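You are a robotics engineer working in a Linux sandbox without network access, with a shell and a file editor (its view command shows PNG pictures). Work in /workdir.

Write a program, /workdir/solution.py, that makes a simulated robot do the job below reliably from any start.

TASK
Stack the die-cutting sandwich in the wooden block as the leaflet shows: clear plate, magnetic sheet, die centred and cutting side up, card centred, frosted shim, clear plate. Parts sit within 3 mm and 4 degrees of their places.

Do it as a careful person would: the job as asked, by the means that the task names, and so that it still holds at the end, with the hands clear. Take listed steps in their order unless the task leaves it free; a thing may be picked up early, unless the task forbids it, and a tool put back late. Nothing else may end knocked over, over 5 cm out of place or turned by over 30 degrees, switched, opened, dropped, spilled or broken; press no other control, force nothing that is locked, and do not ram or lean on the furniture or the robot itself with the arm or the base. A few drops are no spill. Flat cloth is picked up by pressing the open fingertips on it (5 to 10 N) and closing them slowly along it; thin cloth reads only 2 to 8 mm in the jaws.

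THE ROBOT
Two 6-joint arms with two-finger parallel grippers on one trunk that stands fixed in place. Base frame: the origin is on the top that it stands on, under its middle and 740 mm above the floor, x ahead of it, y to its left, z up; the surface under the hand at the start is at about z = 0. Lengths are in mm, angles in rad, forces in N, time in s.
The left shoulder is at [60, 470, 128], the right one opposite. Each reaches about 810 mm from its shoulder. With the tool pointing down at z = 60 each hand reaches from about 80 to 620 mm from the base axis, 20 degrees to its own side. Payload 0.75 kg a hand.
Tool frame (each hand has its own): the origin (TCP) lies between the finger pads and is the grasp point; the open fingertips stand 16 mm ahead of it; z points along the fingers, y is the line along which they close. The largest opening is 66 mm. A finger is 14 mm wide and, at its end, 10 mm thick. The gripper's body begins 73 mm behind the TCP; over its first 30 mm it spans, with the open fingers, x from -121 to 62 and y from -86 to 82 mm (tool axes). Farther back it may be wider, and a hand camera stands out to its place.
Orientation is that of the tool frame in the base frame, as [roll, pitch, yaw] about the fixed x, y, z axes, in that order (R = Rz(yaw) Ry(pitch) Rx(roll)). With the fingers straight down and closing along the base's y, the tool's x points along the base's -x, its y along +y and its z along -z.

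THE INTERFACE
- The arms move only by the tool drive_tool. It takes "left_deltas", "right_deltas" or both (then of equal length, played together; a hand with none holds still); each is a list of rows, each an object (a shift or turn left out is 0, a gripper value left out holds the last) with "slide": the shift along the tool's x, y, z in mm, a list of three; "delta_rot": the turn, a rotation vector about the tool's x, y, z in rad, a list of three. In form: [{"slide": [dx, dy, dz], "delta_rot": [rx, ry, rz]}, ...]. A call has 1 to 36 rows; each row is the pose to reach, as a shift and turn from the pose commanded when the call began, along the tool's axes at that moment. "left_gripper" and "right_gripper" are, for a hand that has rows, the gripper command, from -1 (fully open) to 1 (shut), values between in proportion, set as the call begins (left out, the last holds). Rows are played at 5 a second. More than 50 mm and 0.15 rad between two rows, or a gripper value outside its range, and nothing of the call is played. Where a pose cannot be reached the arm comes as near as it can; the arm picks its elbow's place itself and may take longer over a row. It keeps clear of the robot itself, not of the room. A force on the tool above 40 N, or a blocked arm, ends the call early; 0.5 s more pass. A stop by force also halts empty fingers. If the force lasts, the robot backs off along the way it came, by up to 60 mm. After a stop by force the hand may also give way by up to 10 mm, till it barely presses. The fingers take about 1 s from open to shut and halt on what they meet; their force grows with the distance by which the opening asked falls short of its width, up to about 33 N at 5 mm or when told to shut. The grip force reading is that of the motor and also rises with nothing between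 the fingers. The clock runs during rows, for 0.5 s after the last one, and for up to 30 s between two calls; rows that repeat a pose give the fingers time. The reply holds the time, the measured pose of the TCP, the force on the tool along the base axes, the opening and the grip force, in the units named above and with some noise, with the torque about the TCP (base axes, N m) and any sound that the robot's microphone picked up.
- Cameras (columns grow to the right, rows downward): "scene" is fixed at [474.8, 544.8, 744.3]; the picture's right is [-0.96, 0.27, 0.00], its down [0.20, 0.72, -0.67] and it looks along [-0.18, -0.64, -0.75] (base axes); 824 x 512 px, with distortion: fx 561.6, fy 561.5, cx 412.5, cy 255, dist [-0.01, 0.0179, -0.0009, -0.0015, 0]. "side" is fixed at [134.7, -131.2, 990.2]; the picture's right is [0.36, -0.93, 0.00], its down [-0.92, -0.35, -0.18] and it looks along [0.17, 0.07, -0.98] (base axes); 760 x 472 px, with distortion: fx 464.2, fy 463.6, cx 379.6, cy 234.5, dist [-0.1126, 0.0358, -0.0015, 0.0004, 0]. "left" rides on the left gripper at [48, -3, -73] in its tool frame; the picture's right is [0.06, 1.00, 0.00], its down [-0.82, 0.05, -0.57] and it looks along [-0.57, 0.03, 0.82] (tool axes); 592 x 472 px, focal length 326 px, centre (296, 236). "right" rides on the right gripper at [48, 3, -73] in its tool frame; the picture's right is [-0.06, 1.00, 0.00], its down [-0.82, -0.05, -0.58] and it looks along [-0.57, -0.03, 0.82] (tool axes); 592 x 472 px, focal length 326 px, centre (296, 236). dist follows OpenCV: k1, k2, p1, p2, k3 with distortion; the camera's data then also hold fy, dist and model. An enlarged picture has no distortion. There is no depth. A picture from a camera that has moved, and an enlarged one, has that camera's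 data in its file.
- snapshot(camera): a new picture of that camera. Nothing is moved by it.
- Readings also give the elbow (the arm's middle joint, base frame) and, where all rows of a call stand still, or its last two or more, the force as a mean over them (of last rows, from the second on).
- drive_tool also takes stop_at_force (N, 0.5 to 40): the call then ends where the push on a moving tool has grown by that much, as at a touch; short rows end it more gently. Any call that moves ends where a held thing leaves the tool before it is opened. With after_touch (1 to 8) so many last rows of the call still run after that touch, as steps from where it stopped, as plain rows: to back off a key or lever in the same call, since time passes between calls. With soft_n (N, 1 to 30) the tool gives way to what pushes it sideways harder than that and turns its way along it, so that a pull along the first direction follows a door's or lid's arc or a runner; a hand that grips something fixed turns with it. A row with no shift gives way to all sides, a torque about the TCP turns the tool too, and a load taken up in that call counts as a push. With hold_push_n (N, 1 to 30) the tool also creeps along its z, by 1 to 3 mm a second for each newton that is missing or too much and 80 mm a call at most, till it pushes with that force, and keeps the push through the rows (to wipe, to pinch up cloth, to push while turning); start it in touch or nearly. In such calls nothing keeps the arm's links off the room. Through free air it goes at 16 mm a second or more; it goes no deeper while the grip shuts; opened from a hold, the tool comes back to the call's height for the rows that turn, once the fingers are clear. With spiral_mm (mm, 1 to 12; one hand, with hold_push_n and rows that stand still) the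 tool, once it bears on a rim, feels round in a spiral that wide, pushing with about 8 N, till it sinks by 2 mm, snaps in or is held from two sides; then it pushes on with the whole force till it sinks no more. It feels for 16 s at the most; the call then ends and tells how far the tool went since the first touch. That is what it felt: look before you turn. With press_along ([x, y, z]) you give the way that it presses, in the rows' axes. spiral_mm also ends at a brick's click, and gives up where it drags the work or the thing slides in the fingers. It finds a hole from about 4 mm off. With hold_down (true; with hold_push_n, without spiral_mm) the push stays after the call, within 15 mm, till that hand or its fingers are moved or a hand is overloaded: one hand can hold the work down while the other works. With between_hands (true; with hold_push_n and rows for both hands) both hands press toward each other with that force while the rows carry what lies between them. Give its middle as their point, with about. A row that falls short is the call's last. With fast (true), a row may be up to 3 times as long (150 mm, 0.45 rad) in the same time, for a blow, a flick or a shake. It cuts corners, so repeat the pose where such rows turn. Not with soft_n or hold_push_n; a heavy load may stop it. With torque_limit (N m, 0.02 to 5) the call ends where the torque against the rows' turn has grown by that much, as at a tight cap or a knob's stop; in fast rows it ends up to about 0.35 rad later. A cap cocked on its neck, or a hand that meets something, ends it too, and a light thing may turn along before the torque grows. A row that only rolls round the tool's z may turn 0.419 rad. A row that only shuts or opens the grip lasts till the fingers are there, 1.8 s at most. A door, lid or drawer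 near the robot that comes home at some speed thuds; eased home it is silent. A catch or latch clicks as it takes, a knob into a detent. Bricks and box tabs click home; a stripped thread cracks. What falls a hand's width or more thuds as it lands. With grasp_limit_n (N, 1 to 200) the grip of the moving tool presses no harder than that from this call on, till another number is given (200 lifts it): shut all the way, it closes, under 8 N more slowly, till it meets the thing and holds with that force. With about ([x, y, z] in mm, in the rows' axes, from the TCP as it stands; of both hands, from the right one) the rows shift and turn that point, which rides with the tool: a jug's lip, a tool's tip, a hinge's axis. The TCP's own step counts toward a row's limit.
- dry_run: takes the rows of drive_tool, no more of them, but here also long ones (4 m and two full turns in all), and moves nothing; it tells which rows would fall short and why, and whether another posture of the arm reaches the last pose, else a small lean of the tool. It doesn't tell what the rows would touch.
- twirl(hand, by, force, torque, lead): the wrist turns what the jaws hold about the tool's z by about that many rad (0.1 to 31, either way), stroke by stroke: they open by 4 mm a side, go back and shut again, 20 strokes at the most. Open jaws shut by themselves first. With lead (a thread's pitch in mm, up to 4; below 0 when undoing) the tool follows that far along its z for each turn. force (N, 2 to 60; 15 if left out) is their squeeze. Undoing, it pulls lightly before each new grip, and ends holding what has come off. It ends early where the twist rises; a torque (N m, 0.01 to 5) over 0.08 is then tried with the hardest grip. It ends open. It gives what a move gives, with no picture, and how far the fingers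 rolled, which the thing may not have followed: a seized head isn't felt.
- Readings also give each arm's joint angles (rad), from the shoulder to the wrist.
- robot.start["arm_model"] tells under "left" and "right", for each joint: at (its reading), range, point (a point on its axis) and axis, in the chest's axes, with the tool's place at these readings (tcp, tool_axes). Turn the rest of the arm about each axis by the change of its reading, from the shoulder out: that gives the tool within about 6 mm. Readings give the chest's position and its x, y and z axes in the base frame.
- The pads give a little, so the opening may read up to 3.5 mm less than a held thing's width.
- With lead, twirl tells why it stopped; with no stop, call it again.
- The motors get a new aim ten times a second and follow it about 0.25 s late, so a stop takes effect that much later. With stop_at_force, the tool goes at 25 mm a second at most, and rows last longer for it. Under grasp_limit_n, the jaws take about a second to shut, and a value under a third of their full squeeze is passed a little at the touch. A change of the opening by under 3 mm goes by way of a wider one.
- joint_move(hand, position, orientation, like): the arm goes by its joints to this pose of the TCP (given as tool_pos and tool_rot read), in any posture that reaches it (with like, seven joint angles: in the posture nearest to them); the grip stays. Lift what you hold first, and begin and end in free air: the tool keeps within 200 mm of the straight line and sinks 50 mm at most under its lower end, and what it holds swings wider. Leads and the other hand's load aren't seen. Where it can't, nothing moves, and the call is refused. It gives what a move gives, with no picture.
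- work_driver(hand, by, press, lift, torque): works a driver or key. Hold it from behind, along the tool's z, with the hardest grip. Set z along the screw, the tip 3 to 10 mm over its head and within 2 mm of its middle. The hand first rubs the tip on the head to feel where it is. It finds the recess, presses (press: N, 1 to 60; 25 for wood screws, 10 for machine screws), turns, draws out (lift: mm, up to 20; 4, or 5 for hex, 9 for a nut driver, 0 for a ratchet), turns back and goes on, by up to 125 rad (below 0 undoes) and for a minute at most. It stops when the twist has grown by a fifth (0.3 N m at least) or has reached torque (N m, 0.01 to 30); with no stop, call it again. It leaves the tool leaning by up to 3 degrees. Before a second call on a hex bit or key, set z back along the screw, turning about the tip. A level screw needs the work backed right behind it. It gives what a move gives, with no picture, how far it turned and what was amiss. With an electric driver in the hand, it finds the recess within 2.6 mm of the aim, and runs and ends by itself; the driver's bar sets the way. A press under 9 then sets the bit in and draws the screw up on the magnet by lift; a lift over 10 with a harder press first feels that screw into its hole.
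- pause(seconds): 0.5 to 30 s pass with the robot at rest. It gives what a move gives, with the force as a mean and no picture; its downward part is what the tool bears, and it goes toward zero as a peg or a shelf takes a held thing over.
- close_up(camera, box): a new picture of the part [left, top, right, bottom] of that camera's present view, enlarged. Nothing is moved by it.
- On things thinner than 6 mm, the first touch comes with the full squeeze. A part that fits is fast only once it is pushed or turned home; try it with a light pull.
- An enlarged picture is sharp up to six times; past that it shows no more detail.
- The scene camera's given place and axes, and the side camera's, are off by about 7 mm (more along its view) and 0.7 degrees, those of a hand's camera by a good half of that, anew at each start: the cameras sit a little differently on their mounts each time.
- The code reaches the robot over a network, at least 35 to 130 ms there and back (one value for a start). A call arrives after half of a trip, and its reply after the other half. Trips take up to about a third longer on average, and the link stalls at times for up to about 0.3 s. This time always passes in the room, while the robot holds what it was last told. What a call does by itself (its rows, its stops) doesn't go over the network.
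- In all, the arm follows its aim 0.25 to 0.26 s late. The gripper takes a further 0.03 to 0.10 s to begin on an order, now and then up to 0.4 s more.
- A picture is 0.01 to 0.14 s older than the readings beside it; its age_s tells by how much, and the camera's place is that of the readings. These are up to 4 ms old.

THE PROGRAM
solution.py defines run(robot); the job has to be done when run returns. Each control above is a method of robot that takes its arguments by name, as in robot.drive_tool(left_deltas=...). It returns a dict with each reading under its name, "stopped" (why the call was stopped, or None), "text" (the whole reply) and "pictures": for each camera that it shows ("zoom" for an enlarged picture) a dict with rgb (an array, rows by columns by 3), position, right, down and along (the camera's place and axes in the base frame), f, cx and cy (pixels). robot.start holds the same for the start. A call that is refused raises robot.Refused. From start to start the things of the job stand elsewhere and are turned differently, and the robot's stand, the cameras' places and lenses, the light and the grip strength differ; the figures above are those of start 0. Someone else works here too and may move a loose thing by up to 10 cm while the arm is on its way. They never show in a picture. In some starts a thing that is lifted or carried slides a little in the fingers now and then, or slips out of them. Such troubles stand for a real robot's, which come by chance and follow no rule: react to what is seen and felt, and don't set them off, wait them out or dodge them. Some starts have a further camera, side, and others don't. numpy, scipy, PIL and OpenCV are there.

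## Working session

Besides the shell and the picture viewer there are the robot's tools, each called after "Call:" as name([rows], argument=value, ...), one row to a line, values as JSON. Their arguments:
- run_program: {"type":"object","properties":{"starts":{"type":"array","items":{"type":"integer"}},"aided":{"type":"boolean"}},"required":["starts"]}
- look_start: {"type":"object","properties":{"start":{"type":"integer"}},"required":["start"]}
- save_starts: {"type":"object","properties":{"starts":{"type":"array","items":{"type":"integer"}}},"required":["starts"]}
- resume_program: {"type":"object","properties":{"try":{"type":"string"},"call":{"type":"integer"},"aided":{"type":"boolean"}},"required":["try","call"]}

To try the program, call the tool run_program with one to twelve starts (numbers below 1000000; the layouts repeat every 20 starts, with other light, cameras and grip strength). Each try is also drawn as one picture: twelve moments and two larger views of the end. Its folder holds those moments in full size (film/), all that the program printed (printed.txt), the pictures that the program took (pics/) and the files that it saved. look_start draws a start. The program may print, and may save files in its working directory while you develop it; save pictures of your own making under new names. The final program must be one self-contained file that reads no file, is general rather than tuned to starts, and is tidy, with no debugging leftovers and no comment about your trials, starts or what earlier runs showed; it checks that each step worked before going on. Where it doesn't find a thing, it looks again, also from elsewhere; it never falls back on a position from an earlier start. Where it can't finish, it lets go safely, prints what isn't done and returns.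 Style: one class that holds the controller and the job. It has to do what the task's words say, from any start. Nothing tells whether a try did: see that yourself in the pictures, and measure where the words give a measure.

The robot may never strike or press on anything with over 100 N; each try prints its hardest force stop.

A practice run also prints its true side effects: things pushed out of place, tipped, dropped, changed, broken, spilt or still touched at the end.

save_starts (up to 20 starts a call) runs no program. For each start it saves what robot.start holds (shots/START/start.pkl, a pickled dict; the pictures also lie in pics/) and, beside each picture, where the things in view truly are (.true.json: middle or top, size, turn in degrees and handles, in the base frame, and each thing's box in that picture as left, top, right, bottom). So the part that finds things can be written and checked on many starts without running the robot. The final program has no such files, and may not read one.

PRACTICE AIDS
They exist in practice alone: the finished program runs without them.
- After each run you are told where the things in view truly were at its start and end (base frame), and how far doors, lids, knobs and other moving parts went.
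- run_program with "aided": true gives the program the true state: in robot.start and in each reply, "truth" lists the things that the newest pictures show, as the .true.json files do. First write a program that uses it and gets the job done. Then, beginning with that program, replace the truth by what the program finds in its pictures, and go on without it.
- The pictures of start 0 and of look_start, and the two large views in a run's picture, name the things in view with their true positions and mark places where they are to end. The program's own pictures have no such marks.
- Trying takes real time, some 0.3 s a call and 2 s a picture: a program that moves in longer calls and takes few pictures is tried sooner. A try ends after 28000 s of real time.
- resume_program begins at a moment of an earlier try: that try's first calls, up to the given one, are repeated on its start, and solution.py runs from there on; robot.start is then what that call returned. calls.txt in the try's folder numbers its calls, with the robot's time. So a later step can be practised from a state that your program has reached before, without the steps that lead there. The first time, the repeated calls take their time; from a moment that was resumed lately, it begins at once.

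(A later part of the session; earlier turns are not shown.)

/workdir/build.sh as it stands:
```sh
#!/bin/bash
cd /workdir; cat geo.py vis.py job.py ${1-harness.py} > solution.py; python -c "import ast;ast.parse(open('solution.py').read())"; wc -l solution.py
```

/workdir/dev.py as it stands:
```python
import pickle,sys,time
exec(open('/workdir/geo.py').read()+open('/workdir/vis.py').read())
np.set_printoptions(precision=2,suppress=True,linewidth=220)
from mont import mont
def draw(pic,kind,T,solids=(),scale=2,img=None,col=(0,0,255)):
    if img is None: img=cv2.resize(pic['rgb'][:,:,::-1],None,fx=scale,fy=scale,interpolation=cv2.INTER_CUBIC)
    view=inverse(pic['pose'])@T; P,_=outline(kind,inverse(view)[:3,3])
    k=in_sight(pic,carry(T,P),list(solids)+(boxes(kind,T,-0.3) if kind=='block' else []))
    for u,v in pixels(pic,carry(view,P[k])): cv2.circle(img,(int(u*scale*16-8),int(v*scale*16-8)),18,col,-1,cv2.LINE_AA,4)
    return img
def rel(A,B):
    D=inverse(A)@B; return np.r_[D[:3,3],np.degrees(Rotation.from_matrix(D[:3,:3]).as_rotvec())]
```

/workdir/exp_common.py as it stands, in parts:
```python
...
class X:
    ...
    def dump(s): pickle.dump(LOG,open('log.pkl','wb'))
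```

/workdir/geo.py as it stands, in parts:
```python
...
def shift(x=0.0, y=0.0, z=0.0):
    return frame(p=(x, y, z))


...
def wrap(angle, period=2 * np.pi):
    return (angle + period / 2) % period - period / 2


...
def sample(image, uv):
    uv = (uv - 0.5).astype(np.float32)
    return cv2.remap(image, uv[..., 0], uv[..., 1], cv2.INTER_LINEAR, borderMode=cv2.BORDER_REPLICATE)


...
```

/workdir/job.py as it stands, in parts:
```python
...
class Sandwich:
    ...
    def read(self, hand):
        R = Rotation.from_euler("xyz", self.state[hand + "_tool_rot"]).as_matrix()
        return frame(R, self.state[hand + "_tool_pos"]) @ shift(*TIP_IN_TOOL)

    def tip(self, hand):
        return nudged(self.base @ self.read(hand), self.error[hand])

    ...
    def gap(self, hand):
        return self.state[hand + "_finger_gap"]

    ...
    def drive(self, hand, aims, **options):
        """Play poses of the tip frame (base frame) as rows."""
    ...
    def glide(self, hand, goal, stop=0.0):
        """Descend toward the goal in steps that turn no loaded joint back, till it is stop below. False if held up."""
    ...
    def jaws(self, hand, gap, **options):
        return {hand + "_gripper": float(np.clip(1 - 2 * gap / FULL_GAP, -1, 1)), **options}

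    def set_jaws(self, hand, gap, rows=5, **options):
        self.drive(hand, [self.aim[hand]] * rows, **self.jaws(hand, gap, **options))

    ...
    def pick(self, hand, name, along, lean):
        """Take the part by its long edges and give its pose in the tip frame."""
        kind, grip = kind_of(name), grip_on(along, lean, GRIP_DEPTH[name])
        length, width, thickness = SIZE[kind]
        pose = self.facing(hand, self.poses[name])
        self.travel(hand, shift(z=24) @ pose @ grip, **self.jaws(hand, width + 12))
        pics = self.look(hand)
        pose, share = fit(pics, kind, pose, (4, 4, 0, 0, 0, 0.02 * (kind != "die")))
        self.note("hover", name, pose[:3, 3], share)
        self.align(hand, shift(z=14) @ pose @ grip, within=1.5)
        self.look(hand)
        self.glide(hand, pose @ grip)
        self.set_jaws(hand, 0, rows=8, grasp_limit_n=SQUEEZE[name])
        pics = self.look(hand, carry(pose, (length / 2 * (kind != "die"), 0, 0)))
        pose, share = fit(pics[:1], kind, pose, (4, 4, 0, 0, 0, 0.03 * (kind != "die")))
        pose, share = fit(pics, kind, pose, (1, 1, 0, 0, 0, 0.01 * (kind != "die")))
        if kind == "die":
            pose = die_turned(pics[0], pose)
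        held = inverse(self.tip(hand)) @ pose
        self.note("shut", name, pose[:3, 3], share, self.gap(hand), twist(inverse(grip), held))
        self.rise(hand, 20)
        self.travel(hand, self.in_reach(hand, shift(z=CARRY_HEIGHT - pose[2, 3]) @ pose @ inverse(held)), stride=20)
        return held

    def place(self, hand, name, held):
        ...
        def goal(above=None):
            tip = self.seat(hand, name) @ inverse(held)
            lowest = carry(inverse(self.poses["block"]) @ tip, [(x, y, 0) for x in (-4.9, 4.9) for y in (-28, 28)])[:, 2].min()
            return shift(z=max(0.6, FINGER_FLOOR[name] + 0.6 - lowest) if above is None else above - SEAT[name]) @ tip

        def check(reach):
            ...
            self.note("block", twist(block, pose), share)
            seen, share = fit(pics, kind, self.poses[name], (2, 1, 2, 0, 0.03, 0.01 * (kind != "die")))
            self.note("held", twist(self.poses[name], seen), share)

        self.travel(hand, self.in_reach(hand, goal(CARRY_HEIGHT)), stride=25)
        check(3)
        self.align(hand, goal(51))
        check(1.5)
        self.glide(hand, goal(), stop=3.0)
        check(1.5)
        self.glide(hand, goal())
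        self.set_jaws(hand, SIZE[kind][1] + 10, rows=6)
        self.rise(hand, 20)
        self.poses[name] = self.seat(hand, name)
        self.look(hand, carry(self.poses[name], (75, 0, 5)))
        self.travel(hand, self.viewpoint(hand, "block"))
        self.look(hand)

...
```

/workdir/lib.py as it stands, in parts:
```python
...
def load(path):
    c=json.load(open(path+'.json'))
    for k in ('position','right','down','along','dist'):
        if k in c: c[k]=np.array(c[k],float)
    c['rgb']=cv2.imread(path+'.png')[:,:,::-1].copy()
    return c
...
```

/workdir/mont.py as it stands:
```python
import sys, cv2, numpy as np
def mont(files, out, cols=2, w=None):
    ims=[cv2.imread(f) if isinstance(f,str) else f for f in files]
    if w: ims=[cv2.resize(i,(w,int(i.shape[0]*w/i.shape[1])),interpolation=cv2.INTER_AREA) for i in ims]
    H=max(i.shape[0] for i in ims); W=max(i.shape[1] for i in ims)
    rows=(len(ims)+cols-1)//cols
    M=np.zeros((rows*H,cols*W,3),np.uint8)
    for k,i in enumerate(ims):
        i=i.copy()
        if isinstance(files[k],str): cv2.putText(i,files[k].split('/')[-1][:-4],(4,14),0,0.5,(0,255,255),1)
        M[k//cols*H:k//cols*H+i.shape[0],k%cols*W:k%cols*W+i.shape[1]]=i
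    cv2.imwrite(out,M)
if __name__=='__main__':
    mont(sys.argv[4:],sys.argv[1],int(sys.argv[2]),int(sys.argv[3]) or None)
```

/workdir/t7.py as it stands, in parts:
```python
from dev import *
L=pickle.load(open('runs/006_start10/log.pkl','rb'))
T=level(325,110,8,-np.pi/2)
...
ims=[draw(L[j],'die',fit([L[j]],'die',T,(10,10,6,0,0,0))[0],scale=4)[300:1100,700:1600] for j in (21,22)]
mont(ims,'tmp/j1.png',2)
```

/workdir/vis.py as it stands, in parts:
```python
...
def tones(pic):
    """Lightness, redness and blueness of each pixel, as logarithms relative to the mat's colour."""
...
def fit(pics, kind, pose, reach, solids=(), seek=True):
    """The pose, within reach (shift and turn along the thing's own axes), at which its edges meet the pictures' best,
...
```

View /workdir/runs/014_start10/film.png

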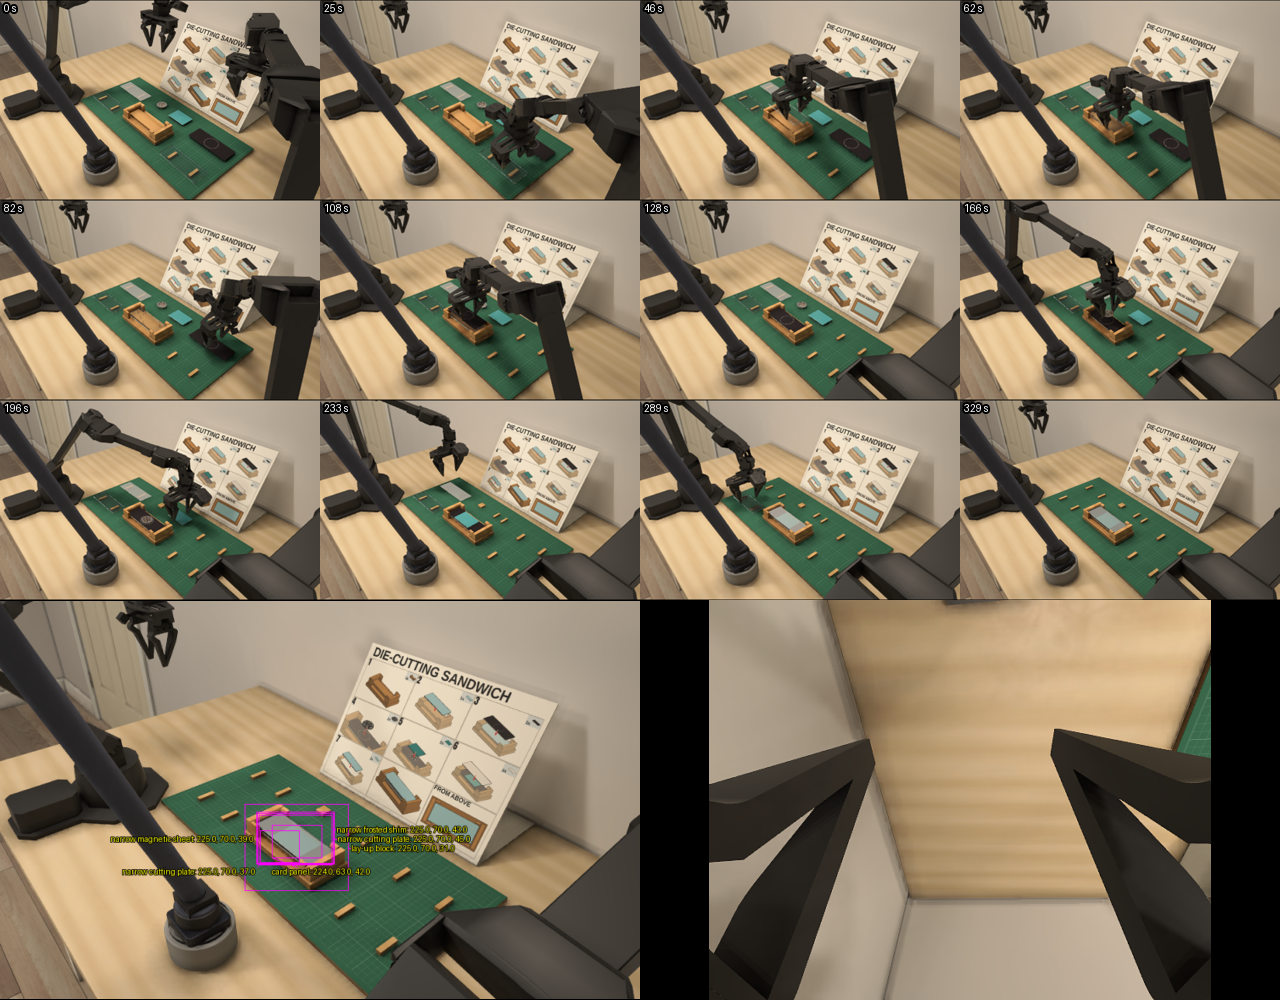

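```bash
cd /workdir && cat > t8.py <<'E'
from dev import *
L=pickle.load(open(sys.argv[1]+'/log.pkl','rb')); ims=[]
for j in sys.argv[2:]:
    z=j.endswith('z'); j=int(j.rstrip('z')); im=L[j]['pics'][-1 if z else 0]['rgb'][:,:,::-1].copy(); cv2.putText(im,'#%d'%j,(5,20),0,.7,(0,0,255),2); ims.append(im)
mont(ims,'tmp/j1.png',min(len(ims),3 if len(ims)!=4 else 2),None)
E
python t8.py runs/014_start10 27 36 45 54 55 53
```

```text
(no output)
```

View /workdir/tmp/j1.png

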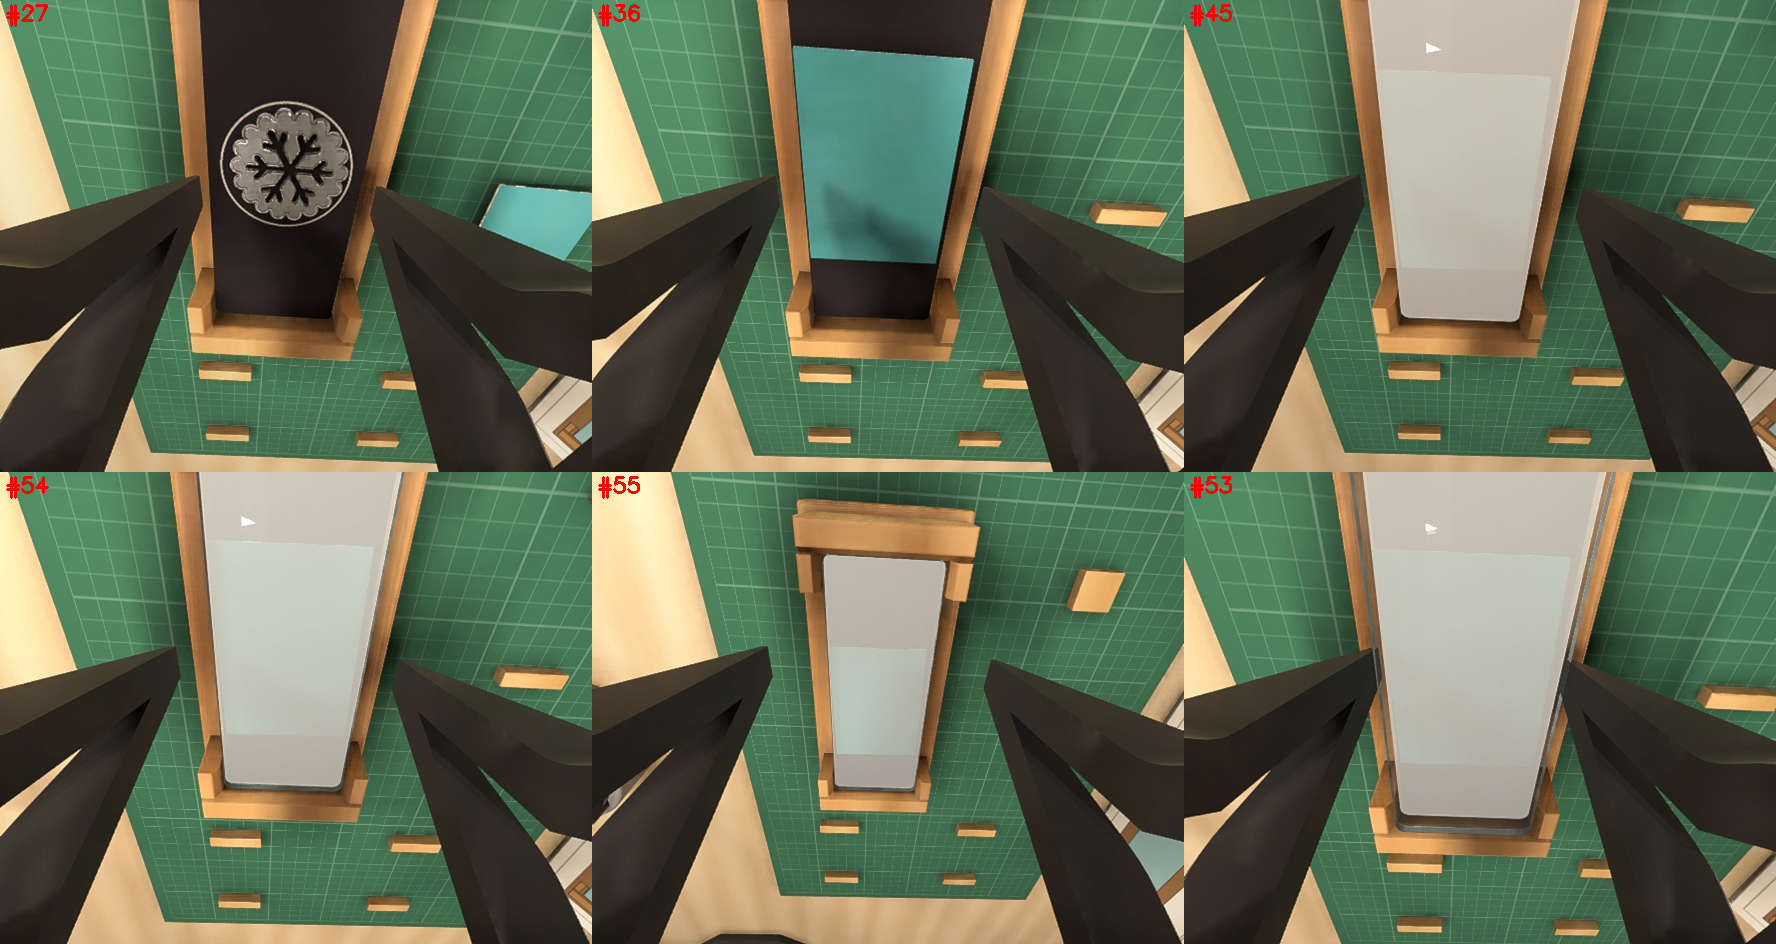

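```bash
cd /workdir && cat > t9.py <<'E'
from dev import *
import dev
L=pickle.load(open(sys.argv[1]+'/log.pkl','rb'))
def es(pic,kind,uv,normal,offsets):
    t=cv2.GaussianBlur(tones(pic),(0,0),1.0)
    a,b=[sample(t,uv[:,None]+normal[:,None]*(offsets+s*1.5)[:,None]) for s in (-1,1)]
    d=(b-a)[...,1]; return np.maximum(d,0)/0.015*(abs((b-a)[...,0])<(0.06 if pic.get('under') else 9))
dev.edge_strength=es
for j in map(int,sys.argv[2:]):
    e=L[j]; p=e['pics'][0]; p['under']=j>40; B=e['poses']['block']@shift(z=32)
    F,q=fit([p],'card',B,(10,5,0,0,0,.08)); print(j,e['t'],e['who'],rel(B,F),q)
E
python t9.py runs/014_start10 36 37 45 46 51 52 53 54 55
```

```text
36 228.2 run place [-0.06  0.6   0.    0.    0.    0.32] 0.4807692307692308
37 230.0 run place [-0.38  0.29  0.    0.    0.    0.06] 0.5
45 276.0 run place [-7.08  0.81  0.    0.    0.    1.31] 0.7954545454545454
46 277.9 run place [-7.46 -0.06  0.    0.    0.    1.47] 0.7727272727272727
51 304.1 place check [-7.13  0.76  0.    0.    0.    1.39] 0.8181818181818182
52 310.0 place check [-7.08  0.87  0.    0.    0.    1.35] 0.7727272727272727
53 314.4 place check [-7.13  0.88  0.    0.    0.    1.4 ] 0.6818181818181818
54 321.7 run place [-7.08  0.83  0.    0.    0.    1.47] 0.8409090909090909
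55 323.5 run place [-7.41 -0.09  0.    0.    0.    1.4 ] 0.7727272727272727
```

```bash
cd /workdir && grep -A26 "shut shim" runs/014_start10/printed.txt | cut -c1-150; python t9.py runs/014_start10 42 43 44; grep -n "27[0-9]\.\|26[5-9]\." runs/014_start10/calls.txt
```

```text
248 shut shim [ 54.46 210.14   8.  ] 1.0 55.6 [-0.19  0.03 -0.25 -0.01 -0.    0.  ]
256 look #42 place check True [-1.45 -6.57  0.49] [-0.98  2.2  -0.12] tip [-42.6    3.88  66.62] gap 55.6
256 block [ 0.15  0.64  0.    0.    0.   -0.  ] 0.17
256 held [-0.01 -0.38 -0.19  0.   -0.   -0.  ] 1.0
260 align 0 [-2.48  2.85 -7.46] [ 1.08  0.9  -0.15] [ 4.61  7.12 10.05  4.24 -1.92  0.04]
262 align 1 [ 0.61 -1.47 -0.31] [-0.    0.09  0.02] [ 3.91 12.67  3.06  5.52  0.01 -1.9 ]
262 look #43 place check True [-1.35 -6.44  0.52] [-0.94  2.01 -0.06] tip [-45.51   1.85  49.29] gap 55.6
262 block [ 0.03 -0.16  0.    0.    0.    0.  ] 0.89
262 held [ 0.01 -0.17 -0.16 -0.   -0.   -0.  ] 1.0
262 glide [  0.52  -1.6  -17.73] [-0.04  0.28 -0.04] [ 3.91 12.67  3.06  5.52  0.01 -1.9 ]
264 glide [  0.54  -0.66 -12.45] [-0.27  0.22 -0.04] [ 3.01 10.75  4.96  6.01 -4.12 -2.91]
265 glide [ 0.1   0.67 -7.74] [-0.16  0.34 -0.04] [ 2.22 10.14  5.97  7.35 -2.   -4.35]
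266 glide [-0.6   0.17 -5.14] [-0.16  0.34 -0.04] [ -4.4    9.14   6.76   7.29  -2.05 -10.99]
267 glide [-0.7  -0.1  -3.53] [-0.04  0.34 -0.04] [ 5.19 10.09  4.18  6.69  1.85 -1.35]
268 glide [ 0.1  -0.03 -2.84] [-0.16  0.34 -0.04] [ 4.17  9.03  5.26  7.45 -0.11 -2.61]
268 look #44 place check True [-1.45 -6.26  0.57] [-0.98  2.08  0.06] tip [-45.2    0.46  34.44] gap 55.6
268 block [ 0.08 -0.11  0.    0.    0.   -0.  ] 0.78
268 held [-0.   -0.15 -0.19 -0.   -0.   -0.  ] 1.0
268 glide [ 0.2  -0.21 -2.89] [-0.12  0.27 -0.16] [ 4.17  9.03  5.26  7.45 -0.11 -2.61]
270 glide [ 0.45 -0.11 -0.79] [-0.12  0.1  -0.16] [ 4.93  8.09  4.46  4.4   0.65 -0.7 ]
271 glide [ 0.05 -0.41  0.21] [-0.12  0.1  -0.16] [ -5.22   8.48   3.06   4.29   1.26 -10.85]
276 look #45 run place True [-1.38 -6.28  0.68] [-0.94  2.09 -0.05] tip [-42.71   0.32  52.35] gap 65.9
278 look #46 run place True [-2.34 -6.23  0.29] [-1.    2.09 -0.23] tip [-44.95  57.65 103.56] gap 65.9
278 plan upper plate (np.float64(0.0), 'left', np.int64(0), np.float64(0.0), array([268.61, 465.04]))
281 look #47 run locate True [-4.86 -8.53 -0.54] [-1.45  1.56  0.05] tip [-75.78 249.13  72.31] gap 65.9
281 locate upper plate [-74.36 210.35   8.  ] 90.1 0.58 1.69
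283 look #48 run pick True [-4.03 -8.02 -0.34] [-1.23  1.52  0.42] tip [-74.15 214.15  34.54] gap 65.9
42 256.3 place check [-0.36  1.48  0.    0.    0.    0.2 ] 0.8846153846153846
43 261.7 place check [-0.34  1.58  0.    0.    0.    0.12] 0.9090909090909091
44 268.0 place check [-0.36  1.58  0.    0.    0.    0.24] 0.9473684210526315
198:198 265.9 s drive_tool
199:199 267.0 s drive_tool
200:200 268.0 s drive_tool
201:201 268.1 s snapshot
202:202 268.2 s close_up
203:203 270.3 s drive_tool
204:204 271.3 s drive_tool
205:205 274.2 s drive_tool
206:206 276.0 s drive_tool
207:207 276.1 s snapshot
208:208 276.2 s close_up
209:209 277.9 s drive_tool
210:210 278.0 s snapshot
```

```bash
cd /workdir && cat > solution.py <<'E'
import numpy as np
def run(robot):
    def truth(tag):
        r=robot.snapshot(camera='left')
        print(tag,'|',' | '.join('%s %s %s t%s'%(t['name'].split()[-1],t['centre'],t['yaw'],t['tilt']) for t in r['truth'] if abs(t['centre'][0]-225)<20 and abs(t['centre'][1]-70)<30 and 'block' not in t['name']))
    def go(dz,n=2,g=None,**k):
        o={} if g is None else {'left_gripper':1-2*g/66}
        r=robot.drive_tool(left_deltas=[{'slide':[0,0,dz*(i+1)/n]} for i in range(n)],**o,**k); print('  go',dz,g,r['time_s'],r['left_tool_pos'],r['left_finger_gap'],r['left_force']); return r
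    truth('before'); go(0,1)
    go(0,6,66); truth('dropped 3.5')
    for k in range(4):
        go(0,10); truth('wait')
E
```

```text
(no output)
```

Call:
resume_program(try="014_start10", call=202, aided=true)

```text
start 10: the program ran to its end; ended at 280 s after 12 calls; force stops 0; side effects: none; picture: runs/015_start10/film.png
truly, at the start (base frame, mm): lay-up block middle [225.0, 70.0, 31.0], turned -90.0 degrees; narrow cutting plate middle [195.0, 280.0, 19.0], turned -90.0 degrees; narrow magnetic sheet middle [325.0, -140.0, 18.0], turned -90.0 degrees; snowflake die middle [345.0, 130.0, 18.0], turned -90.0 degrees; card panel middle [345.0, 25.0, 18.0], turned -90.0 degrees; narrow frosted shim middle [325.0, 280.0, 18.0], turned -90.0 degrees; narrow cutting plate middle [195.0, -140.0, 19.0], turned -90.0 degrees; green project board middle [270.0, 70.0, 9.0], turned -90.0 degrees; sandwich leaflet middle [544.0, 53.0, 133.0], turned -89.0 degrees
truly, at the end (base frame, mm): lay-up block middle [225.0, 70.0, 31.0], turned -90.0 degrees; narrow cutting plate middle [195.0, 280.0, 19.0], turned -90.0 degrees; narrow magnetic sheet middle [224.0, 71.0, 39.0], turned -90.0 degrees; snowflake die middle [222.0, 71.0, 40.0], turned -89.0 degrees; card panel middle [224.0, 70.0, 42.0], turned -89.0 degrees; narrow frosted shim middle [225.0, 70.0, 43.0], turned -90.0 degrees; narrow cutting plate middle [224.0, 70.0, 37.0], turned -90.0 degrees; green project board middle [270.0, 70.0, 9.0], turned -90.0 degrees; sandwich leaflet middle [544.0, 53.0, 133.0], turned -89.0 degrees
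before | sheet [224.0, 71.0, 39.0] -90.0 t0 | die [222.0, 71.0, 40.0] -89.0 t0 | panel [224.0, 70.0, 42.0] -89.0 t0 | shim [225.0, 70.0, 46.0] -90.0 t0 | plate [224.0, 70.0, 37.0] -90.0 t0
  go 0 None 266.8 [226.1, 66.2, 59.0] 55.4 [-0.2, -0.1, 2.2]
  go 0 66 268.8 [225.9, 65.7, 58.3] 66.1 [-0.1, 0.1, 2.1]
dropped 3.5 | sheet [224.0, 71.0, 39.0] -90.0 t0 | die [222.0, 71.0, 40.0] -89.0 t0 | panel [224.0, 70.0, 42.0] -89.0 t0 | shim [225.0, 70.0, 43.0] -90.0 t0 | plate [224.0, 70.0, 37.0] -90.0 t0
  go 0 None 271.6 [225.7, 65.9, 57.8] 66.1 [-1.2, -0.2, 1.7]
wait | sheet [224.0, 71.0, 39.0] -90.0 t0 | die [222.0, 71.0, 40.0] -89.0 t0 | panel [224.0, 70.0, 42.0] -89.0 t0 | shim [225.0, 70.0, 43.0] -90.0 t0 | plate [224.0, 70.0, 37.0] -90.0 t0
  go 0 None 274.3 [225.3, 66.1, 57.2] 66.1 [-1.1, 0.8, 1.2]
wait | sheet [224.0, 71.0, 39.0] -90.0 t0 | die [222.0, 71.0, 40.0] -89.0 t0 | panel [224.0, 70.0, 42.0] -89.0 t0 | shim [225.0, 70.0, 43.0] -90.0 t0 | plate [224.0, 70.0, 37.0] -90.0 t0
  go 0 None 277.0 [225.2, 66.3, 56.9] 66.1 [-0.4, 0.7, 2.5]
wait | sheet [224.0, 71.0, 39.0] -90.0 t0 | die [222.0, 71.0, 40.0] -89.0 t0 | panel [224.0, 70.0, 42.0] -89.0 t0 | shim [225.0, 70.0, 43.0] -90.0 t0 | plate [224.0, 70.0, 37.0] -90.0 t0
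  go 0 None 279.8 [225.2, 66.7, 56.9] 66.1 [-0.3, 0.0, 0.3]
wait | sheet [224.0, 71.0, 39.0] -90.0 t0 | die [222.0, 71.0, 40.0] -89.0 t0 | panel [224.0, 70.0, 42.0] -89.0 t0 | shim [225.0, 70.0, 43.0] -90.0 t0 | plate [224.0, 70.0, 37.0] -90.0 t0
```

```bash
cd /workdir && cat > harness.py <<'E'


import pickle, traceback
np.set_printoptions(precision=2, suppress=True, linewidth=220)
LOG = []


class Spy:
    def __init__(self, robot):
        self.robot, self.start, self.Refused, self.seen, self.n = robot, robot.start, robot.Refused, {}, 0

    def __getattr__(self, name):
        def call(**k):
            r = getattr(self.robot, name)(**k)
            self.n += 1
            if r.get('stopped') or 'sound' in r['text'].lower() or 'thud' in r['text'].lower():
                print('   !!', self.n, name, r.get('stopped'), [l for l in r['text'].split('\n') if 'sound' in l.lower() or 'thud' in l.lower()])
            things = r.get('truth') or []
            blk = [t for t in things if 'block' in t['name']]
            if blk:
                self.block = blk[0]
            if things and hasattr(self, 'block'):
                a = np.radians(self.block['yaw'])
                for t in things:
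                    d = np.array(t['centre']) - self.block['centre']
                    u, v = d[0] * np.cos(a) + d[1] * np.sin(a), -d[0] * np.sin(a) + d[1] * np.cos(a)
                    key = t['name'].split()[-1] + ('2' if 'plate' in t['name'] and t['foot_top_z'][0] > 39 else '')
                    now = (*t['centre'], t['yaw'], t['tilt'])
                    if (key == 'block' or abs(u) < 30 and abs(v) < 30 and t['foot_top_z'][0] < 47) and self.seen.get(key) != now:
                        self.seen[key] = now
                        print('      >>', self.n, name, key, now if key == 'block' else '(%.1f %.1f) z %s yaw %.0f tilt %s' % (u, v, t['foot_top_z'], wrap(t['yaw'] - self.block['yaw'], 180), t['tilt']))
            return r
        return call


class Traced(Sandwich):
    def note(self, *a):
        a = [round(float(x), 2) if isinstance(x, (float, np.floating)) else x for x in a]
        print('%.0f' % self.state['time_s'], *a)

    def look(self, hand, *a, **k):
        pics = super().look(hand, *a, **k)
        LOG.append(dict(pics=[{k: v for k, v in p.items() if k not in ('tones', 'soft')} for p in pics], hand=hand, tip=self.tip(hand), poses=dict(self.poses), base=self.base,
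                        who=' '.join(f.name for f in traceback.extract_stack()[-3:-1]), t=self.state['time_s']))
        self.note('look #%d' % (len(LOG) - 1), 'c%d' % self.robot.n, LOG[-1]['who'], pics[0]['sure'], self.error[hand][:3], np.degrees(self.error[hand][3:]), 'tip', self.tip(hand)[:3, 3], 'gap', self.gap(hand))
        return pics


def run(robot):
    import io, sys, contextlib
    out = io.StringIO()
    with contextlib.redirect_stdout(out):
        try:
            Traced(Spy(robot)).run()
        except Exception:
            traceback.print_exc(file=out)
    open('trace.txt', 'w').write(out.getvalue())
    pickle.dump(LOG, open('log.pkl', 'wb'))
    print('\n'.join(l for l in out.getvalue().split('\n') if l and not l[0].isdigit() and '>>' not in l)[-600:])
E
python - <<'E'
s=open('/workdir/job.py').read()
s=s.replace('''        self.glide(hand, pose @ grip)
''','''        self.glide(hand, pose @ grip)
        self.aim[hand] = self.aim[hand]
''')
s=s.replace("        self.aim[hand] = self.aim[hand]\n","")
s=s.replace('''        self.drive(hand, [self.aim[hand]] * rows, **self.jaws(hand, gap, **options))''','''        self.drive(hand, [shift(z=2.0) @ self.aim[hand]] * rows, **self.jaws(hand, gap, **options))
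        self.note("jaws", self.tip(hand)[:3, 3])''')
s=s.replace('''        self.glide(hand, goal(), stop=3.0)
        check(1.5)
        self.glide(hand, goal())
''','''        self.glide(hand, goal(), stop=5.0)
        check(1.5)
        self.glide(hand, goal(), stop=1.5)
        self.note("tip", self.tip(hand)[:3, 3])
''')
open('/workdir/job.py','w').write(s)
E
./build.sh
```

```text
867 solution.py
```

Call:
run_program(starts=[10,18,6], aided=true)

```text
start 10: the program ran to its end; ended at 280 s after 213 calls; force stops 0; side effects: none; picture: runs/016_start10/film.png
truly, at the start (base frame, mm): lay-up block middle [225.0, 70.0, 31.0], turned -90.0 degrees; narrow cutting plate middle [195.0, 280.0, 19.0], turned -90.0 degrees; narrow magnetic sheet middle [325.0, -140.0, 18.0], turned -90.0 degrees; snowflake die middle [345.0, 130.0, 18.0], turned -90.0 degrees; card panel middle [345.0, 25.0, 18.0], turned -90.0 degrees; narrow frosted shim middle [325.0, 280.0, 18.0], turned -90.0 degrees; narrow cutting plate middle [195.0, -140.0, 19.0], turned -90.0 degrees; green project board middle [270.0, 70.0, 9.0], turned -90.0 degrees; sandwich leaflet middle [544.0, 53.0, 133.0], turned -89.0 degrees
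truly, at the end (base frame, mm): lay-up block middle [225.0, 70.0, 31.0], turned -90.0 degrees; narrow cutting plate middle [195.0, 280.0, 19.0], turned -90.0 degrees; narrow magnetic sheet middle [225.0, 70.0, 39.0], turned -90.0 degrees; snowflake die middle [228.0, 74.0, 40.0], turned -92.0 degrees; card panel middle [226.0, 70.0, 42.0], turned -90.0 degrees; narrow frosted shim middle [225.0, 70.0, 43.0], turned -90.0 degrees; narrow cutting plate middle [225.0, 70.0, 37.0], turned -90.0 degrees; green project board middle [270.0, 70.0, 9.0], turned -90.0 degrees; black project board middle [335.0, 400.0, -225.0], turned -90.0 degrees; sandwich leaflet middle [544.0, 53.0, 133.0], turned -89.0 degrees
Traceback (most recent call last):
  File "solution.py", line 862, in run
    Traced(Spy(robot)).run()
    ~~~~~~~~~~~~~~~~~~~~~~^^
  File "solution.py", line 802, in run
    self.locate(hand, name)
    ~~~~~~~~~~~^^^^^^^^^^^^
  File "solution.py", line 714, in locate
    raise RuntimeError(f"the {name} isn't to be found")
RuntimeError: the upper plate isn't to be found

start 18: the program ran to its end; ended at 312 s after 250 calls; force stops 0; side effects: none; picture: runs/016_start18/film.png
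truly, at the start (base frame, mm): lay-up block middle [225.0, 70.0, 31.0], turned -90.0 degrees; narrow cutting plate middle [195.0, 280.0, 19.0], turned -90.0 degrees; narrow magnetic sheet middle [325.0, -140.0, 18.0], turned -90.0 degrees; snowflake die middle [345.0, 130.0, 18.0], turned -90.0 degrees; card panel middle [345.0, 25.0, 18.0], turned -90.0 degrees; narrow frosted shim middle [325.0, 280.0, 18.0], turned -90.0 degrees; narrow cutting plate middle [195.0, -140.0, 19.0], turned -90.0 degrees; green project board middle [270.0, 70.0, 9.0], turned -90.0 degrees; sandwich leaflet middle [541.0, 96.0, 133.0], turned -91.0 degrees
truly, at the end (base frame, mm): lay-up block middle [228.0, 69.0, 31.0], turned -89.0 degrees; narrow cutting plate middle [226.0, 69.0, 49.0], turned -90.0 degrees; narrow magnetic sheet middle [210.0, 58.0, 47.0], turned -127.0 degrees; snowflake die middle [221.0, 68.0, 39.0], turned -119.0 degrees; card panel middle [217.0, 64.0, 47.0], turned -104.0 degrees; narrow frosted shim middle [220.0, 67.0, 48.0], turned -96.0 degrees; narrow cutting plate middle [228.0, 69.0, 37.0], turned -89.0 degrees

start 6: the program ran to its end; ended at 302 s after 245 calls; force stops 0; side effects: none; picture: runs/016_start6/film.png
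truly, at the start (base frame, mm): lay-up block middle [221.0, 56.0, 31.0], turned 78.0 degrees; narrow cutting plate middle [195.0, 280.0, 19.0], turned -90.0 degrees; narrow magnetic sheet middle [325.0, -140.0, 18.0], turned -90.0 degrees; snowflake die middle [345.0, 130.0, 18.0], turned -90.0 degrees; card panel middle [345.0, 25.0, 18.0], turned -90.0 degrees; narrow frosted shim middle [325.0, 280.0, 18.0], turned -90.0 degrees; narrow cutting plate middle [195.0, -140.0, 19.0], turned -90.0 degrees; green project board middle [270.0, 70.0, 9.0], turned -90.0 degrees; sandwich leaflet middle [537.0, 70.0, 133.0], turned -90.0 degrees
truly, at the end (base frame, mm): lay-up block middle [221.0, 56.0, 31.0], turned 78.0 degrees; narrow cutting plate middle [221.0, 57.0, 45.0], turned -103.0 degrees; narrow magnetic sheet middle [221.0, 56.0, 39.0], turned -102.0 degrees; snowflake die middle [218.0, 55.0, 40.0], turned -102.0 degrees; card panel middle [221.0, 56.0, 42.0], turned -102.0 degrees; narrow frosted shim middle [221.0, 56.0, 43.0], turned -102.0 degrees; narrow cutting plate middle [221.0, 55.0, 37.0], turned -102.0 degrees
```

```bash
cd /workdir && for r in 016_start10 016_start6 016_start18; do echo == $r; grep -E ">>|!!|jaws| tip \[.*\]$|^[0-9]+ tip|plan|locate [lu]" runs/$r/trace.txt | grep -v "look" | cut -c1-130 | head -64; done
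```

```text
== 016_start10
      >> 1 drive_tool block (225.0, 70.0, 31.0, -90.0, 0)
7 plan lower plate (np.float64(2.918762167650039), 'right', np.int64(-30), np.float64(0.17453292519943295), array([325.41, 533.03]
25 locate lower plate [ -74.18 -210.12    8.  ] 89.86 0.51 2.13
40 jaws [ -74.96 -241.53    5.56]
      >> 32 drive_tool plate2 (0.0 0.0) z [45.0, 50.0] yaw 1 tilt 1
      >> 33 drive_tool plate2 (1.0 -0.0) z [43.0, 48.0] yaw 1 tilt 1
      >> 34 drive_tool plate2 (1.0 -0.0) z [40.0, 45.0] yaw 1 tilt 1
      >> 37 drive_tool plate (0.0 0.0) z [39.0, 43.0] yaw 1 tilt 1
      >> 39 drive_tool plate (0.0 0.0) z [37.0, 42.0] yaw 1 tilt 1
64 tip [-44.6  -31.11  25.72]
      >> 40 drive_tool plate (0.0 0.0) z [35.0, 38.0] yaw 0 tilt 0
66 jaws [-46.12 -32.6   23.92]
69 plan magnet (np.float64(1.5947838700641457), 'right', np.int64(-10), np.float64(0.17453292519943295), array([403.82, 532.34]))
87 jaws [  52.86 -220.13    6.09]
      >> 74 drive_tool sheet (0.0 0.0) z [46.0, 48.0] yaw 1 tilt 0
      >> 77 drive_tool sheet (0.0 0.0) z [45.0, 47.0] yaw 1 tilt 0
      >> 78 drive_tool sheet (1.0 -0.0) z [42.0, 46.0] yaw 1 tilt 1
111 tip [-44.76 -10.59  32.4 ]
      >> 79 drive_tool sheet (1.0 -0.0) z [38.0, 39.0] yaw 1 tilt 0
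113 jaws [-44.68 -11.35  32.21]
117 plan die (np.float64(0.0), 'left', np.int64(0), np.float64(0.0), array([466.69, 463.84]))
149 jaws [74.5  62.61  6.28]
      >> 116 drive_tool die (0.0 0.0) z [46.0, 49.0] yaw -1 tilt 0
      >> 119 drive_tool die (0.0 0.0) z [45.0, 47.0] yaw -1 tilt 0
      >> 120 drive_tool die (1.0 1.0) z [44.0, 47.0] yaw -1 tilt 0
      >> 121 drive_tool die (0.0 0.0) z [43.0, 46.0] yaw -1 tilt 0
173 tip [-44.84   2.11  32.88]
      >> 122 drive_tool sheet (0.0 0.0) z [38.0, 39.0] yaw 0 tilt 0
      >> 122 drive_tool die (-4.0 3.0) z [39.0, 41.0] yaw -2 tilt 0
175 jaws [-45.03   3.22  32.5 ]
179 plan card (np.float64(0.03371025222902073), 'left', np.float64(0.0), np.float64(0.0), array([548.67, 464.42]))
196 jaws [ 73.25 -42.81   5.21]
      >> 157 snapshot panel (0.0 0.0) z [46.0, 48.0] yaw 0 tilt 0
      >> 159 drive_tool panel (0.0 0.0) z [45.0, 47.0] yaw 0 tilt 0
      >> 161 drive_tool panel (0.0 1.0) z [43.0, 44.0] yaw 0 tilt 0
219 tip [-43.96   2.27  31.14]
      >> 162 drive_tool panel (0.0 1.0) z [41.0, 42.0] yaw 0 tilt 0
221 jaws [-43.75   4.51  31.08]
224 plan shim (np.float64(0.0), 'left', np.int64(0), np.float64(0.0), array([352.95, 464.75]))
242 jaws [ 54.64 210.01   6.06]
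      >> 196 drive_tool shim (-1.0 0.0) z [46.0, 48.0] yaw 0 tilt 0
      >> 199 drive_tool shim (0.0 0.0) z [45.0, 47.0] yaw 0 tilt 0
      >> 200 drive_tool shim (0.0 0.0) z [45.0, 46.0] yaw 0 tilt 0
      >> 201 drive_tool shim (0.0 0.0) z [43.0, 45.0] yaw 0 tilt 0
266 tip [-44.32  -0.28  32.43]
      >> 202 drive_tool shim (0.0 0.0) z [42.0, 43.0] yaw 0 tilt 0
268 jaws [-45.22   1.22  32.36]
271 plan upper plate (np.float64(0.0), 'left', np.int64(0), np.float64(0.0), array([268.67, 465.07]))
274 locate upper plate [-75.23 210.35   8.  ] 89.9 0.49 2.06
277 locate upper plate [-75.26 210.41   8.  ] 89.88 0.49 2.03
279 locate upper plate [-75.25 210.39   8.  ] 89.89 0.49 2.04
== 016_start6
      >> 1 drive_tool block (221.0, 56.0, 31.0, 78.0, 0)
8 plan lower plate (np.float64(1.8491158541505868), 'right', np.int64(-20), np.float64(0.17453292519943295), array([330.95, 527.88
24 locate lower plate [ -74.26 -210.15    8.  ] 89.9 0.61 6.1
37 jaws [ -75.36 -231.97    5.2 ]
      >> 31 drive_tool plate2 (0.0 0.0) z [46.0, 49.0] yaw -1 tilt 0
      >> 32 drive_tool plate2 (0.0 0.0) z [43.0, 47.0] yaw -1 tilt 0
      >> 33 drive_tool plate2 (-1.0 -0.2) z [42.0, 45.0] yaw -1 tilt 0
      >> 34 drive_tool plate2 (-1.0 -0.2) z [40.0, 44.0] yaw -1 tilt 0
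      >> 37 drive_tool plate (-1.0 -0.2) z [39.0, 42.0] yaw -1 tilt 0
      >> 39 drive_tool plate (-1.0 -0.2) z [37.0, 41.0] yaw -1 tilt 0
61 tip [-53.41 -35.89  25.53]
      >> 40 drive_tool plate (-1.0 -0.2) z [35.0, 38.0] yaw 0 tilt 0
63 jaws [-54.07 -36.86  25.03]
66 plan magnet (np.float64(1.1782255589079373), 'right', np.int64(-20), np.float64(0.08726646259971647), array([411.76, 530.48]))
83 jaws [  53.54 -230.22    6.28]
      >> 72 drive_tool sheet (-1.2 0.8) z [46.0, 48.0] yaw 0 tilt 0
      >> 73 drive_tool sheet (-0.2 1.0) z [46.0, 48.0] yaw 0 tilt 0
      >> 74 snapshot sheet (-0.2 1.0) z [46.0, 47.0] yaw 0 tilt 0
      >> 76 drive_tool sheet (0.2 -1.0) z [45.0, 47.0] yaw 0 tilt 0
      >> 77 drive_tool sheet (0.0 0.0) z [42.0, 44.0] yaw 0 tilt 0
      >> 78 drive_tool sheet (0.2 -1.0) z [42.0, 43.0] yaw 0 tilt 0
105 tip [-52.71 -33.18  31.73]
      >> 79 drive_tool sheet (0.0 0.0) z [38.0, 39.0] yaw 0 tilt 0
106 jaws [-53.38 -34.41  29.75]
110 plan die (np.float64(0.0), 'left', np.int64(0), np.float64(0.0), array([465.16, 472.3 ]))
143 jaws [72.68 60.7   6.01]
      >> 119 drive_tool die (0.0 0.0) z [45.0, 48.0] yaw 0 tilt 0
      >> 120 drive_tool die (0.0 0.0) z [44.0, 46.0] yaw 0 tilt 0
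      >> 121 drive_tool die (-0.2 1.0) z [43.0, 46.0] yaw 0 tilt 0
163 tip [-49.26 -13.01  32.54]
      >> 122 drive_tool die (-1.6 2.7) z [39.0, 41.0] yaw 0 tilt 0
165 jaws [-49.76 -11.15  31.66]
169 plan card (np.float64(0.042552369533063385), 'left', np.float64(-5.0), np.float64(0.0), array([546.01, 469.09]))
185 jaws [ 74.38 -37.85   4.48]
      >> 159 drive_tool panel (1.2 -0.8) z [46.0, 47.0] yaw 0 tilt 0
      >> 160 drive_tool panel (0.2 -1.0) z [45.0, 46.0] yaw 0 tilt 0
      >> 161 drive_tool panel (0.0 0.0) z [44.0, 45.0] yaw 0 tilt 0
206 tip [-47.25  -7.86  32.15]
      >> 162 drive_tool panel (0.0 0.0) z [41.0, 42.0] yaw 0 tilt 0
207 jaws [-48.41  -7.62  31.75]
211 plan shim (np.float64(0.0), 'left', np.int64(0), np.float64(0.0), array([353.75, 473.33]))
227 jaws [ 53.17 211.24   6.38]
      >> 198 drive_tool shim (0.0 0.0) z [45.0, 46.0] yaw 0 tilt 0
      >> 199 drive_tool shim (0.0 0.0) z [44.0, 45.0] yaw 0 tilt 0
248 tip [-48.89 -12.69  33.06]
      >> 200 drive_tool shim (0.0 0.0) z [42.0, 43.0] yaw 0 tilt 0
250 jaws [-49.77 -11.67  32.47]
253 plan upper plate (np.float64(0.0), 'left', np.int64(0), np.float64(0.0), array([261.68, 473.65]))
256 locate upper plate [-74.4  210.41   8.  ] 90.08 0.56 9.72
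270 jaws [-75.51 212.48   7.65]
      >> 236 drive_tool plate2 (1.0 0.2) z [46.0, 50.0] yaw -1 tilt 0
      >> 237 drive_tool plate2 (1.0 0.2) z [45.0, 49.0] yaw -1 tilt 0
291 tip [-48.   -11.62  36.26]
      >> 238 drive_tool plate2 (1.0 0.2) z [43.0, 46.0] yaw -1 tilt 0
293 jaws [-48.79  -9.89  35.09]
== 016_start18
      >> 1 drive_tool block (225.0, 70.0, 31.0, -90.0, 0)
8 plan lower plate (np.float64(1.7817733661405228), 'right', np.int64(-20), np.float64(0.17453292519943295), array([322.56, 525.92
25 locate lower plate [ -74.47 -210.09    8.  ] 89.89 0.62 6.11
39 jaws [ -75.84 -231.9     5.32]
      >> 33 drive_tool plate2 (0.0 0.0) z [45.0, 49.0] yaw 0 tilt 0
      >> 34 drive_tool plate2 (0.0 0.0) z [43.0, 47.0] yaw 0 tilt 0
      >> 35 drive_tool plate2 (0.0 0.0) z [41.0, 45.0] yaw 0 tilt 0
      >> 36 drive_tool plate2 (0.0 0.0) z [40.0, 44.0] yaw 1 tilt 0
      >> 39 drive_tool plate (0.0 0.0) z [39.0, 43.0] yaw 0 tilt 0
      >> 40 drive_tool plate (0.0 0.0) z [36.0, 40.0] yaw 0 tilt 0
64 tip [-44.5  -20.54  24.89]
      >> 41 drive_tool plate (0.0 0.0) z [35.0, 38.0] yaw 0 tilt 0
66 jaws [-44.89 -22.68  24.49]
70 plan magnet (np.float64(1.986976455915911), 'right', np.int64(-20), np.float64(0.17453292519943295), array([404.26, 530.82]))
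87 jaws [  54.09 -229.68    6.01]
      >> 75 drive_tool sheet (1.0 -0.0) z [46.0, 48.0] yaw 0 tilt 0
      >> 78 drive_tool sheet (1.0 -0.0) z [45.0, 47.0] yaw 0 tilt 0
      >> 79 drive_tool sheet (1.0 -0.0) z [43.0, 45.0] yaw 0 tilt 0
      >> 80 drive_tool sheet (1.0 -0.0) z [42.0, 44.0] yaw 0 tilt 0
109 tip [-44.39 -20.36  31.09]
      >> 81 drive_tool sheet (1.0 -0.0) z [38.0, 39.0] yaw 0 tilt 0
111 jaws [-44.39 -20.03  30.79]
114 plan die (np.float64(0.0), 'left', np.int64(0), np.float64(0.0), array([461.06, 457.69]))
147 jaws [73.25 62.07  5.91]
      >> 121 drive_tool die (0.0 0.0) z [46.0, 48.0] yaw -1 tilt 0
      >> 122 drive_tool die (0.0 0.0) z [45.0, 47.0] yaw -1 tilt 0
      >> 123 drive_tool die (0.0 1.0) z [43.0, 45.0] yaw -1 tilt 0
168 tip [-43.9    1.64  31.72]
      >> 124 drive_tool block (228.0, 70.0, 31.0, -89.0, 0)
      >> 124 drive_tool sheet (14.7 -15.3) z [34.0, 98.0] yaw -20 tilt 124
      >> 124 drive_tool die (12.8 -13.2) z [45.0, 85.0] yaw -20 tilt 124
      >> 124 drive_tool plate (1.0 -0.0) z [35.0, 38.0] yaw 0 tilt 0
170 jaws [-44.41   3.01  32.13]
      >> 125 drive_tool block (228.0, 69.0, 31.0, -89.0, 0)
      >> 125 drive_tool sheet (6.8 -13.1) z [38.0, 55.0] yaw -29 tilt 174
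      >> 125 drive_tool die (-2.9 3.1) z [38.0, 40.0] yaw -25 tilt 180
174 plan card (np.float64(0.0), 'left', np.float64(0.0), np.float64(0.0), array([542.01, 458.38]))
190 jaws [ 74.28 -44.21   5.32]
      >> 155 drive_tool plate (0.0 0.0) z [35.0, 38.0] yaw 0 tilt 0
      >> 161 drive_tool sheet (7.8 -13.1) z [38.0, 56.0] yaw -29 tilt 174
210 tip [-45.01   0.89  38.39]
      >> 163 drive_tool sheet (5.6 -23.1) z [16.0, 94.0] yaw -20 tilt 119
      >> 163 drive_tool die (-2.2 -13.0) z [29.0, 60.0] yaw -25 tilt 149
      >> 163 drive_tool panel (-3.3 -18.9) z [36.0, 90.0] yaw -9 tilt 61
      >> 163 drive_tool plate (-0.1 -4.0) z [31.0, 62.0] yaw 0 tilt 31
212 jaws [-44.37   2.44  29.44]
      >> 164 drive_tool sheet (10.8 -14.2) z [38.0, 56.0] yaw -36 tilt 174
      >> 164 drive_tool die (0.9 -7.0) z [38.0, 40.0] yaw -30 tilt 180
      >> 164 drive_tool panel (3.9 -5.1) z [41.0, 52.0] yaw -13 tilt 6
      >> 164 drive_tool plate (0.0 0.0) z [35.0, 38.0] yaw 0 tilt 0
216 plan shim (np.float64(0.0), 'left', np.int64(0), np.float64(0.0), array([350.28, 458.7 ]))
233 jaws [ 52.47 211.25   5.05]
      >> 194 drive_tool sheet (10.8 -14.2) z [37.0, 57.0] yaw -36 tilt 173
      >> 194 drive_tool panel (3.9 -5.1) z [41.0, 53.0] yaw -13 tilt 7
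      >> 194 drive_tool plate (0.0 0.0) z [35.0, 38.0] yaw 0 tilt 0
      >> 195 drive_tool panel (3.9 -5.1) z [42.0, 53.0] yaw -13 tilt 7
      >> 197 drive_tool panel (3.9 -4.1) z [42.0, 53.0] yaw -13 tilt 7
      >> 197 drive_tool shim (-0.0 -2.0) z [46.0, 56.0] yaw -2 tilt 3
      >> 200 drive_tool sheet (10.8 -14.2) z [38.0, 56.0] yaw -35 tilt 173
      >> 200 drive_tool shim (-0.0 -2.0) z [46.0, 57.0] yaw -2 tilt 4
254 tip [-44.1    0.53  38.81]
      >> 202 drive_tool sheet (10.7 -18.2) z [25.0, 75.0] yaw -35 tilt 146
      >> 202 drive_tool die (0.9 -8.0) z [35.0, 49.0] yaw -30 tilt 168
      >> 202 drive_tool panel (2.8 -12.1) z [39.0, 71.0] yaw -16 tilt 30
```

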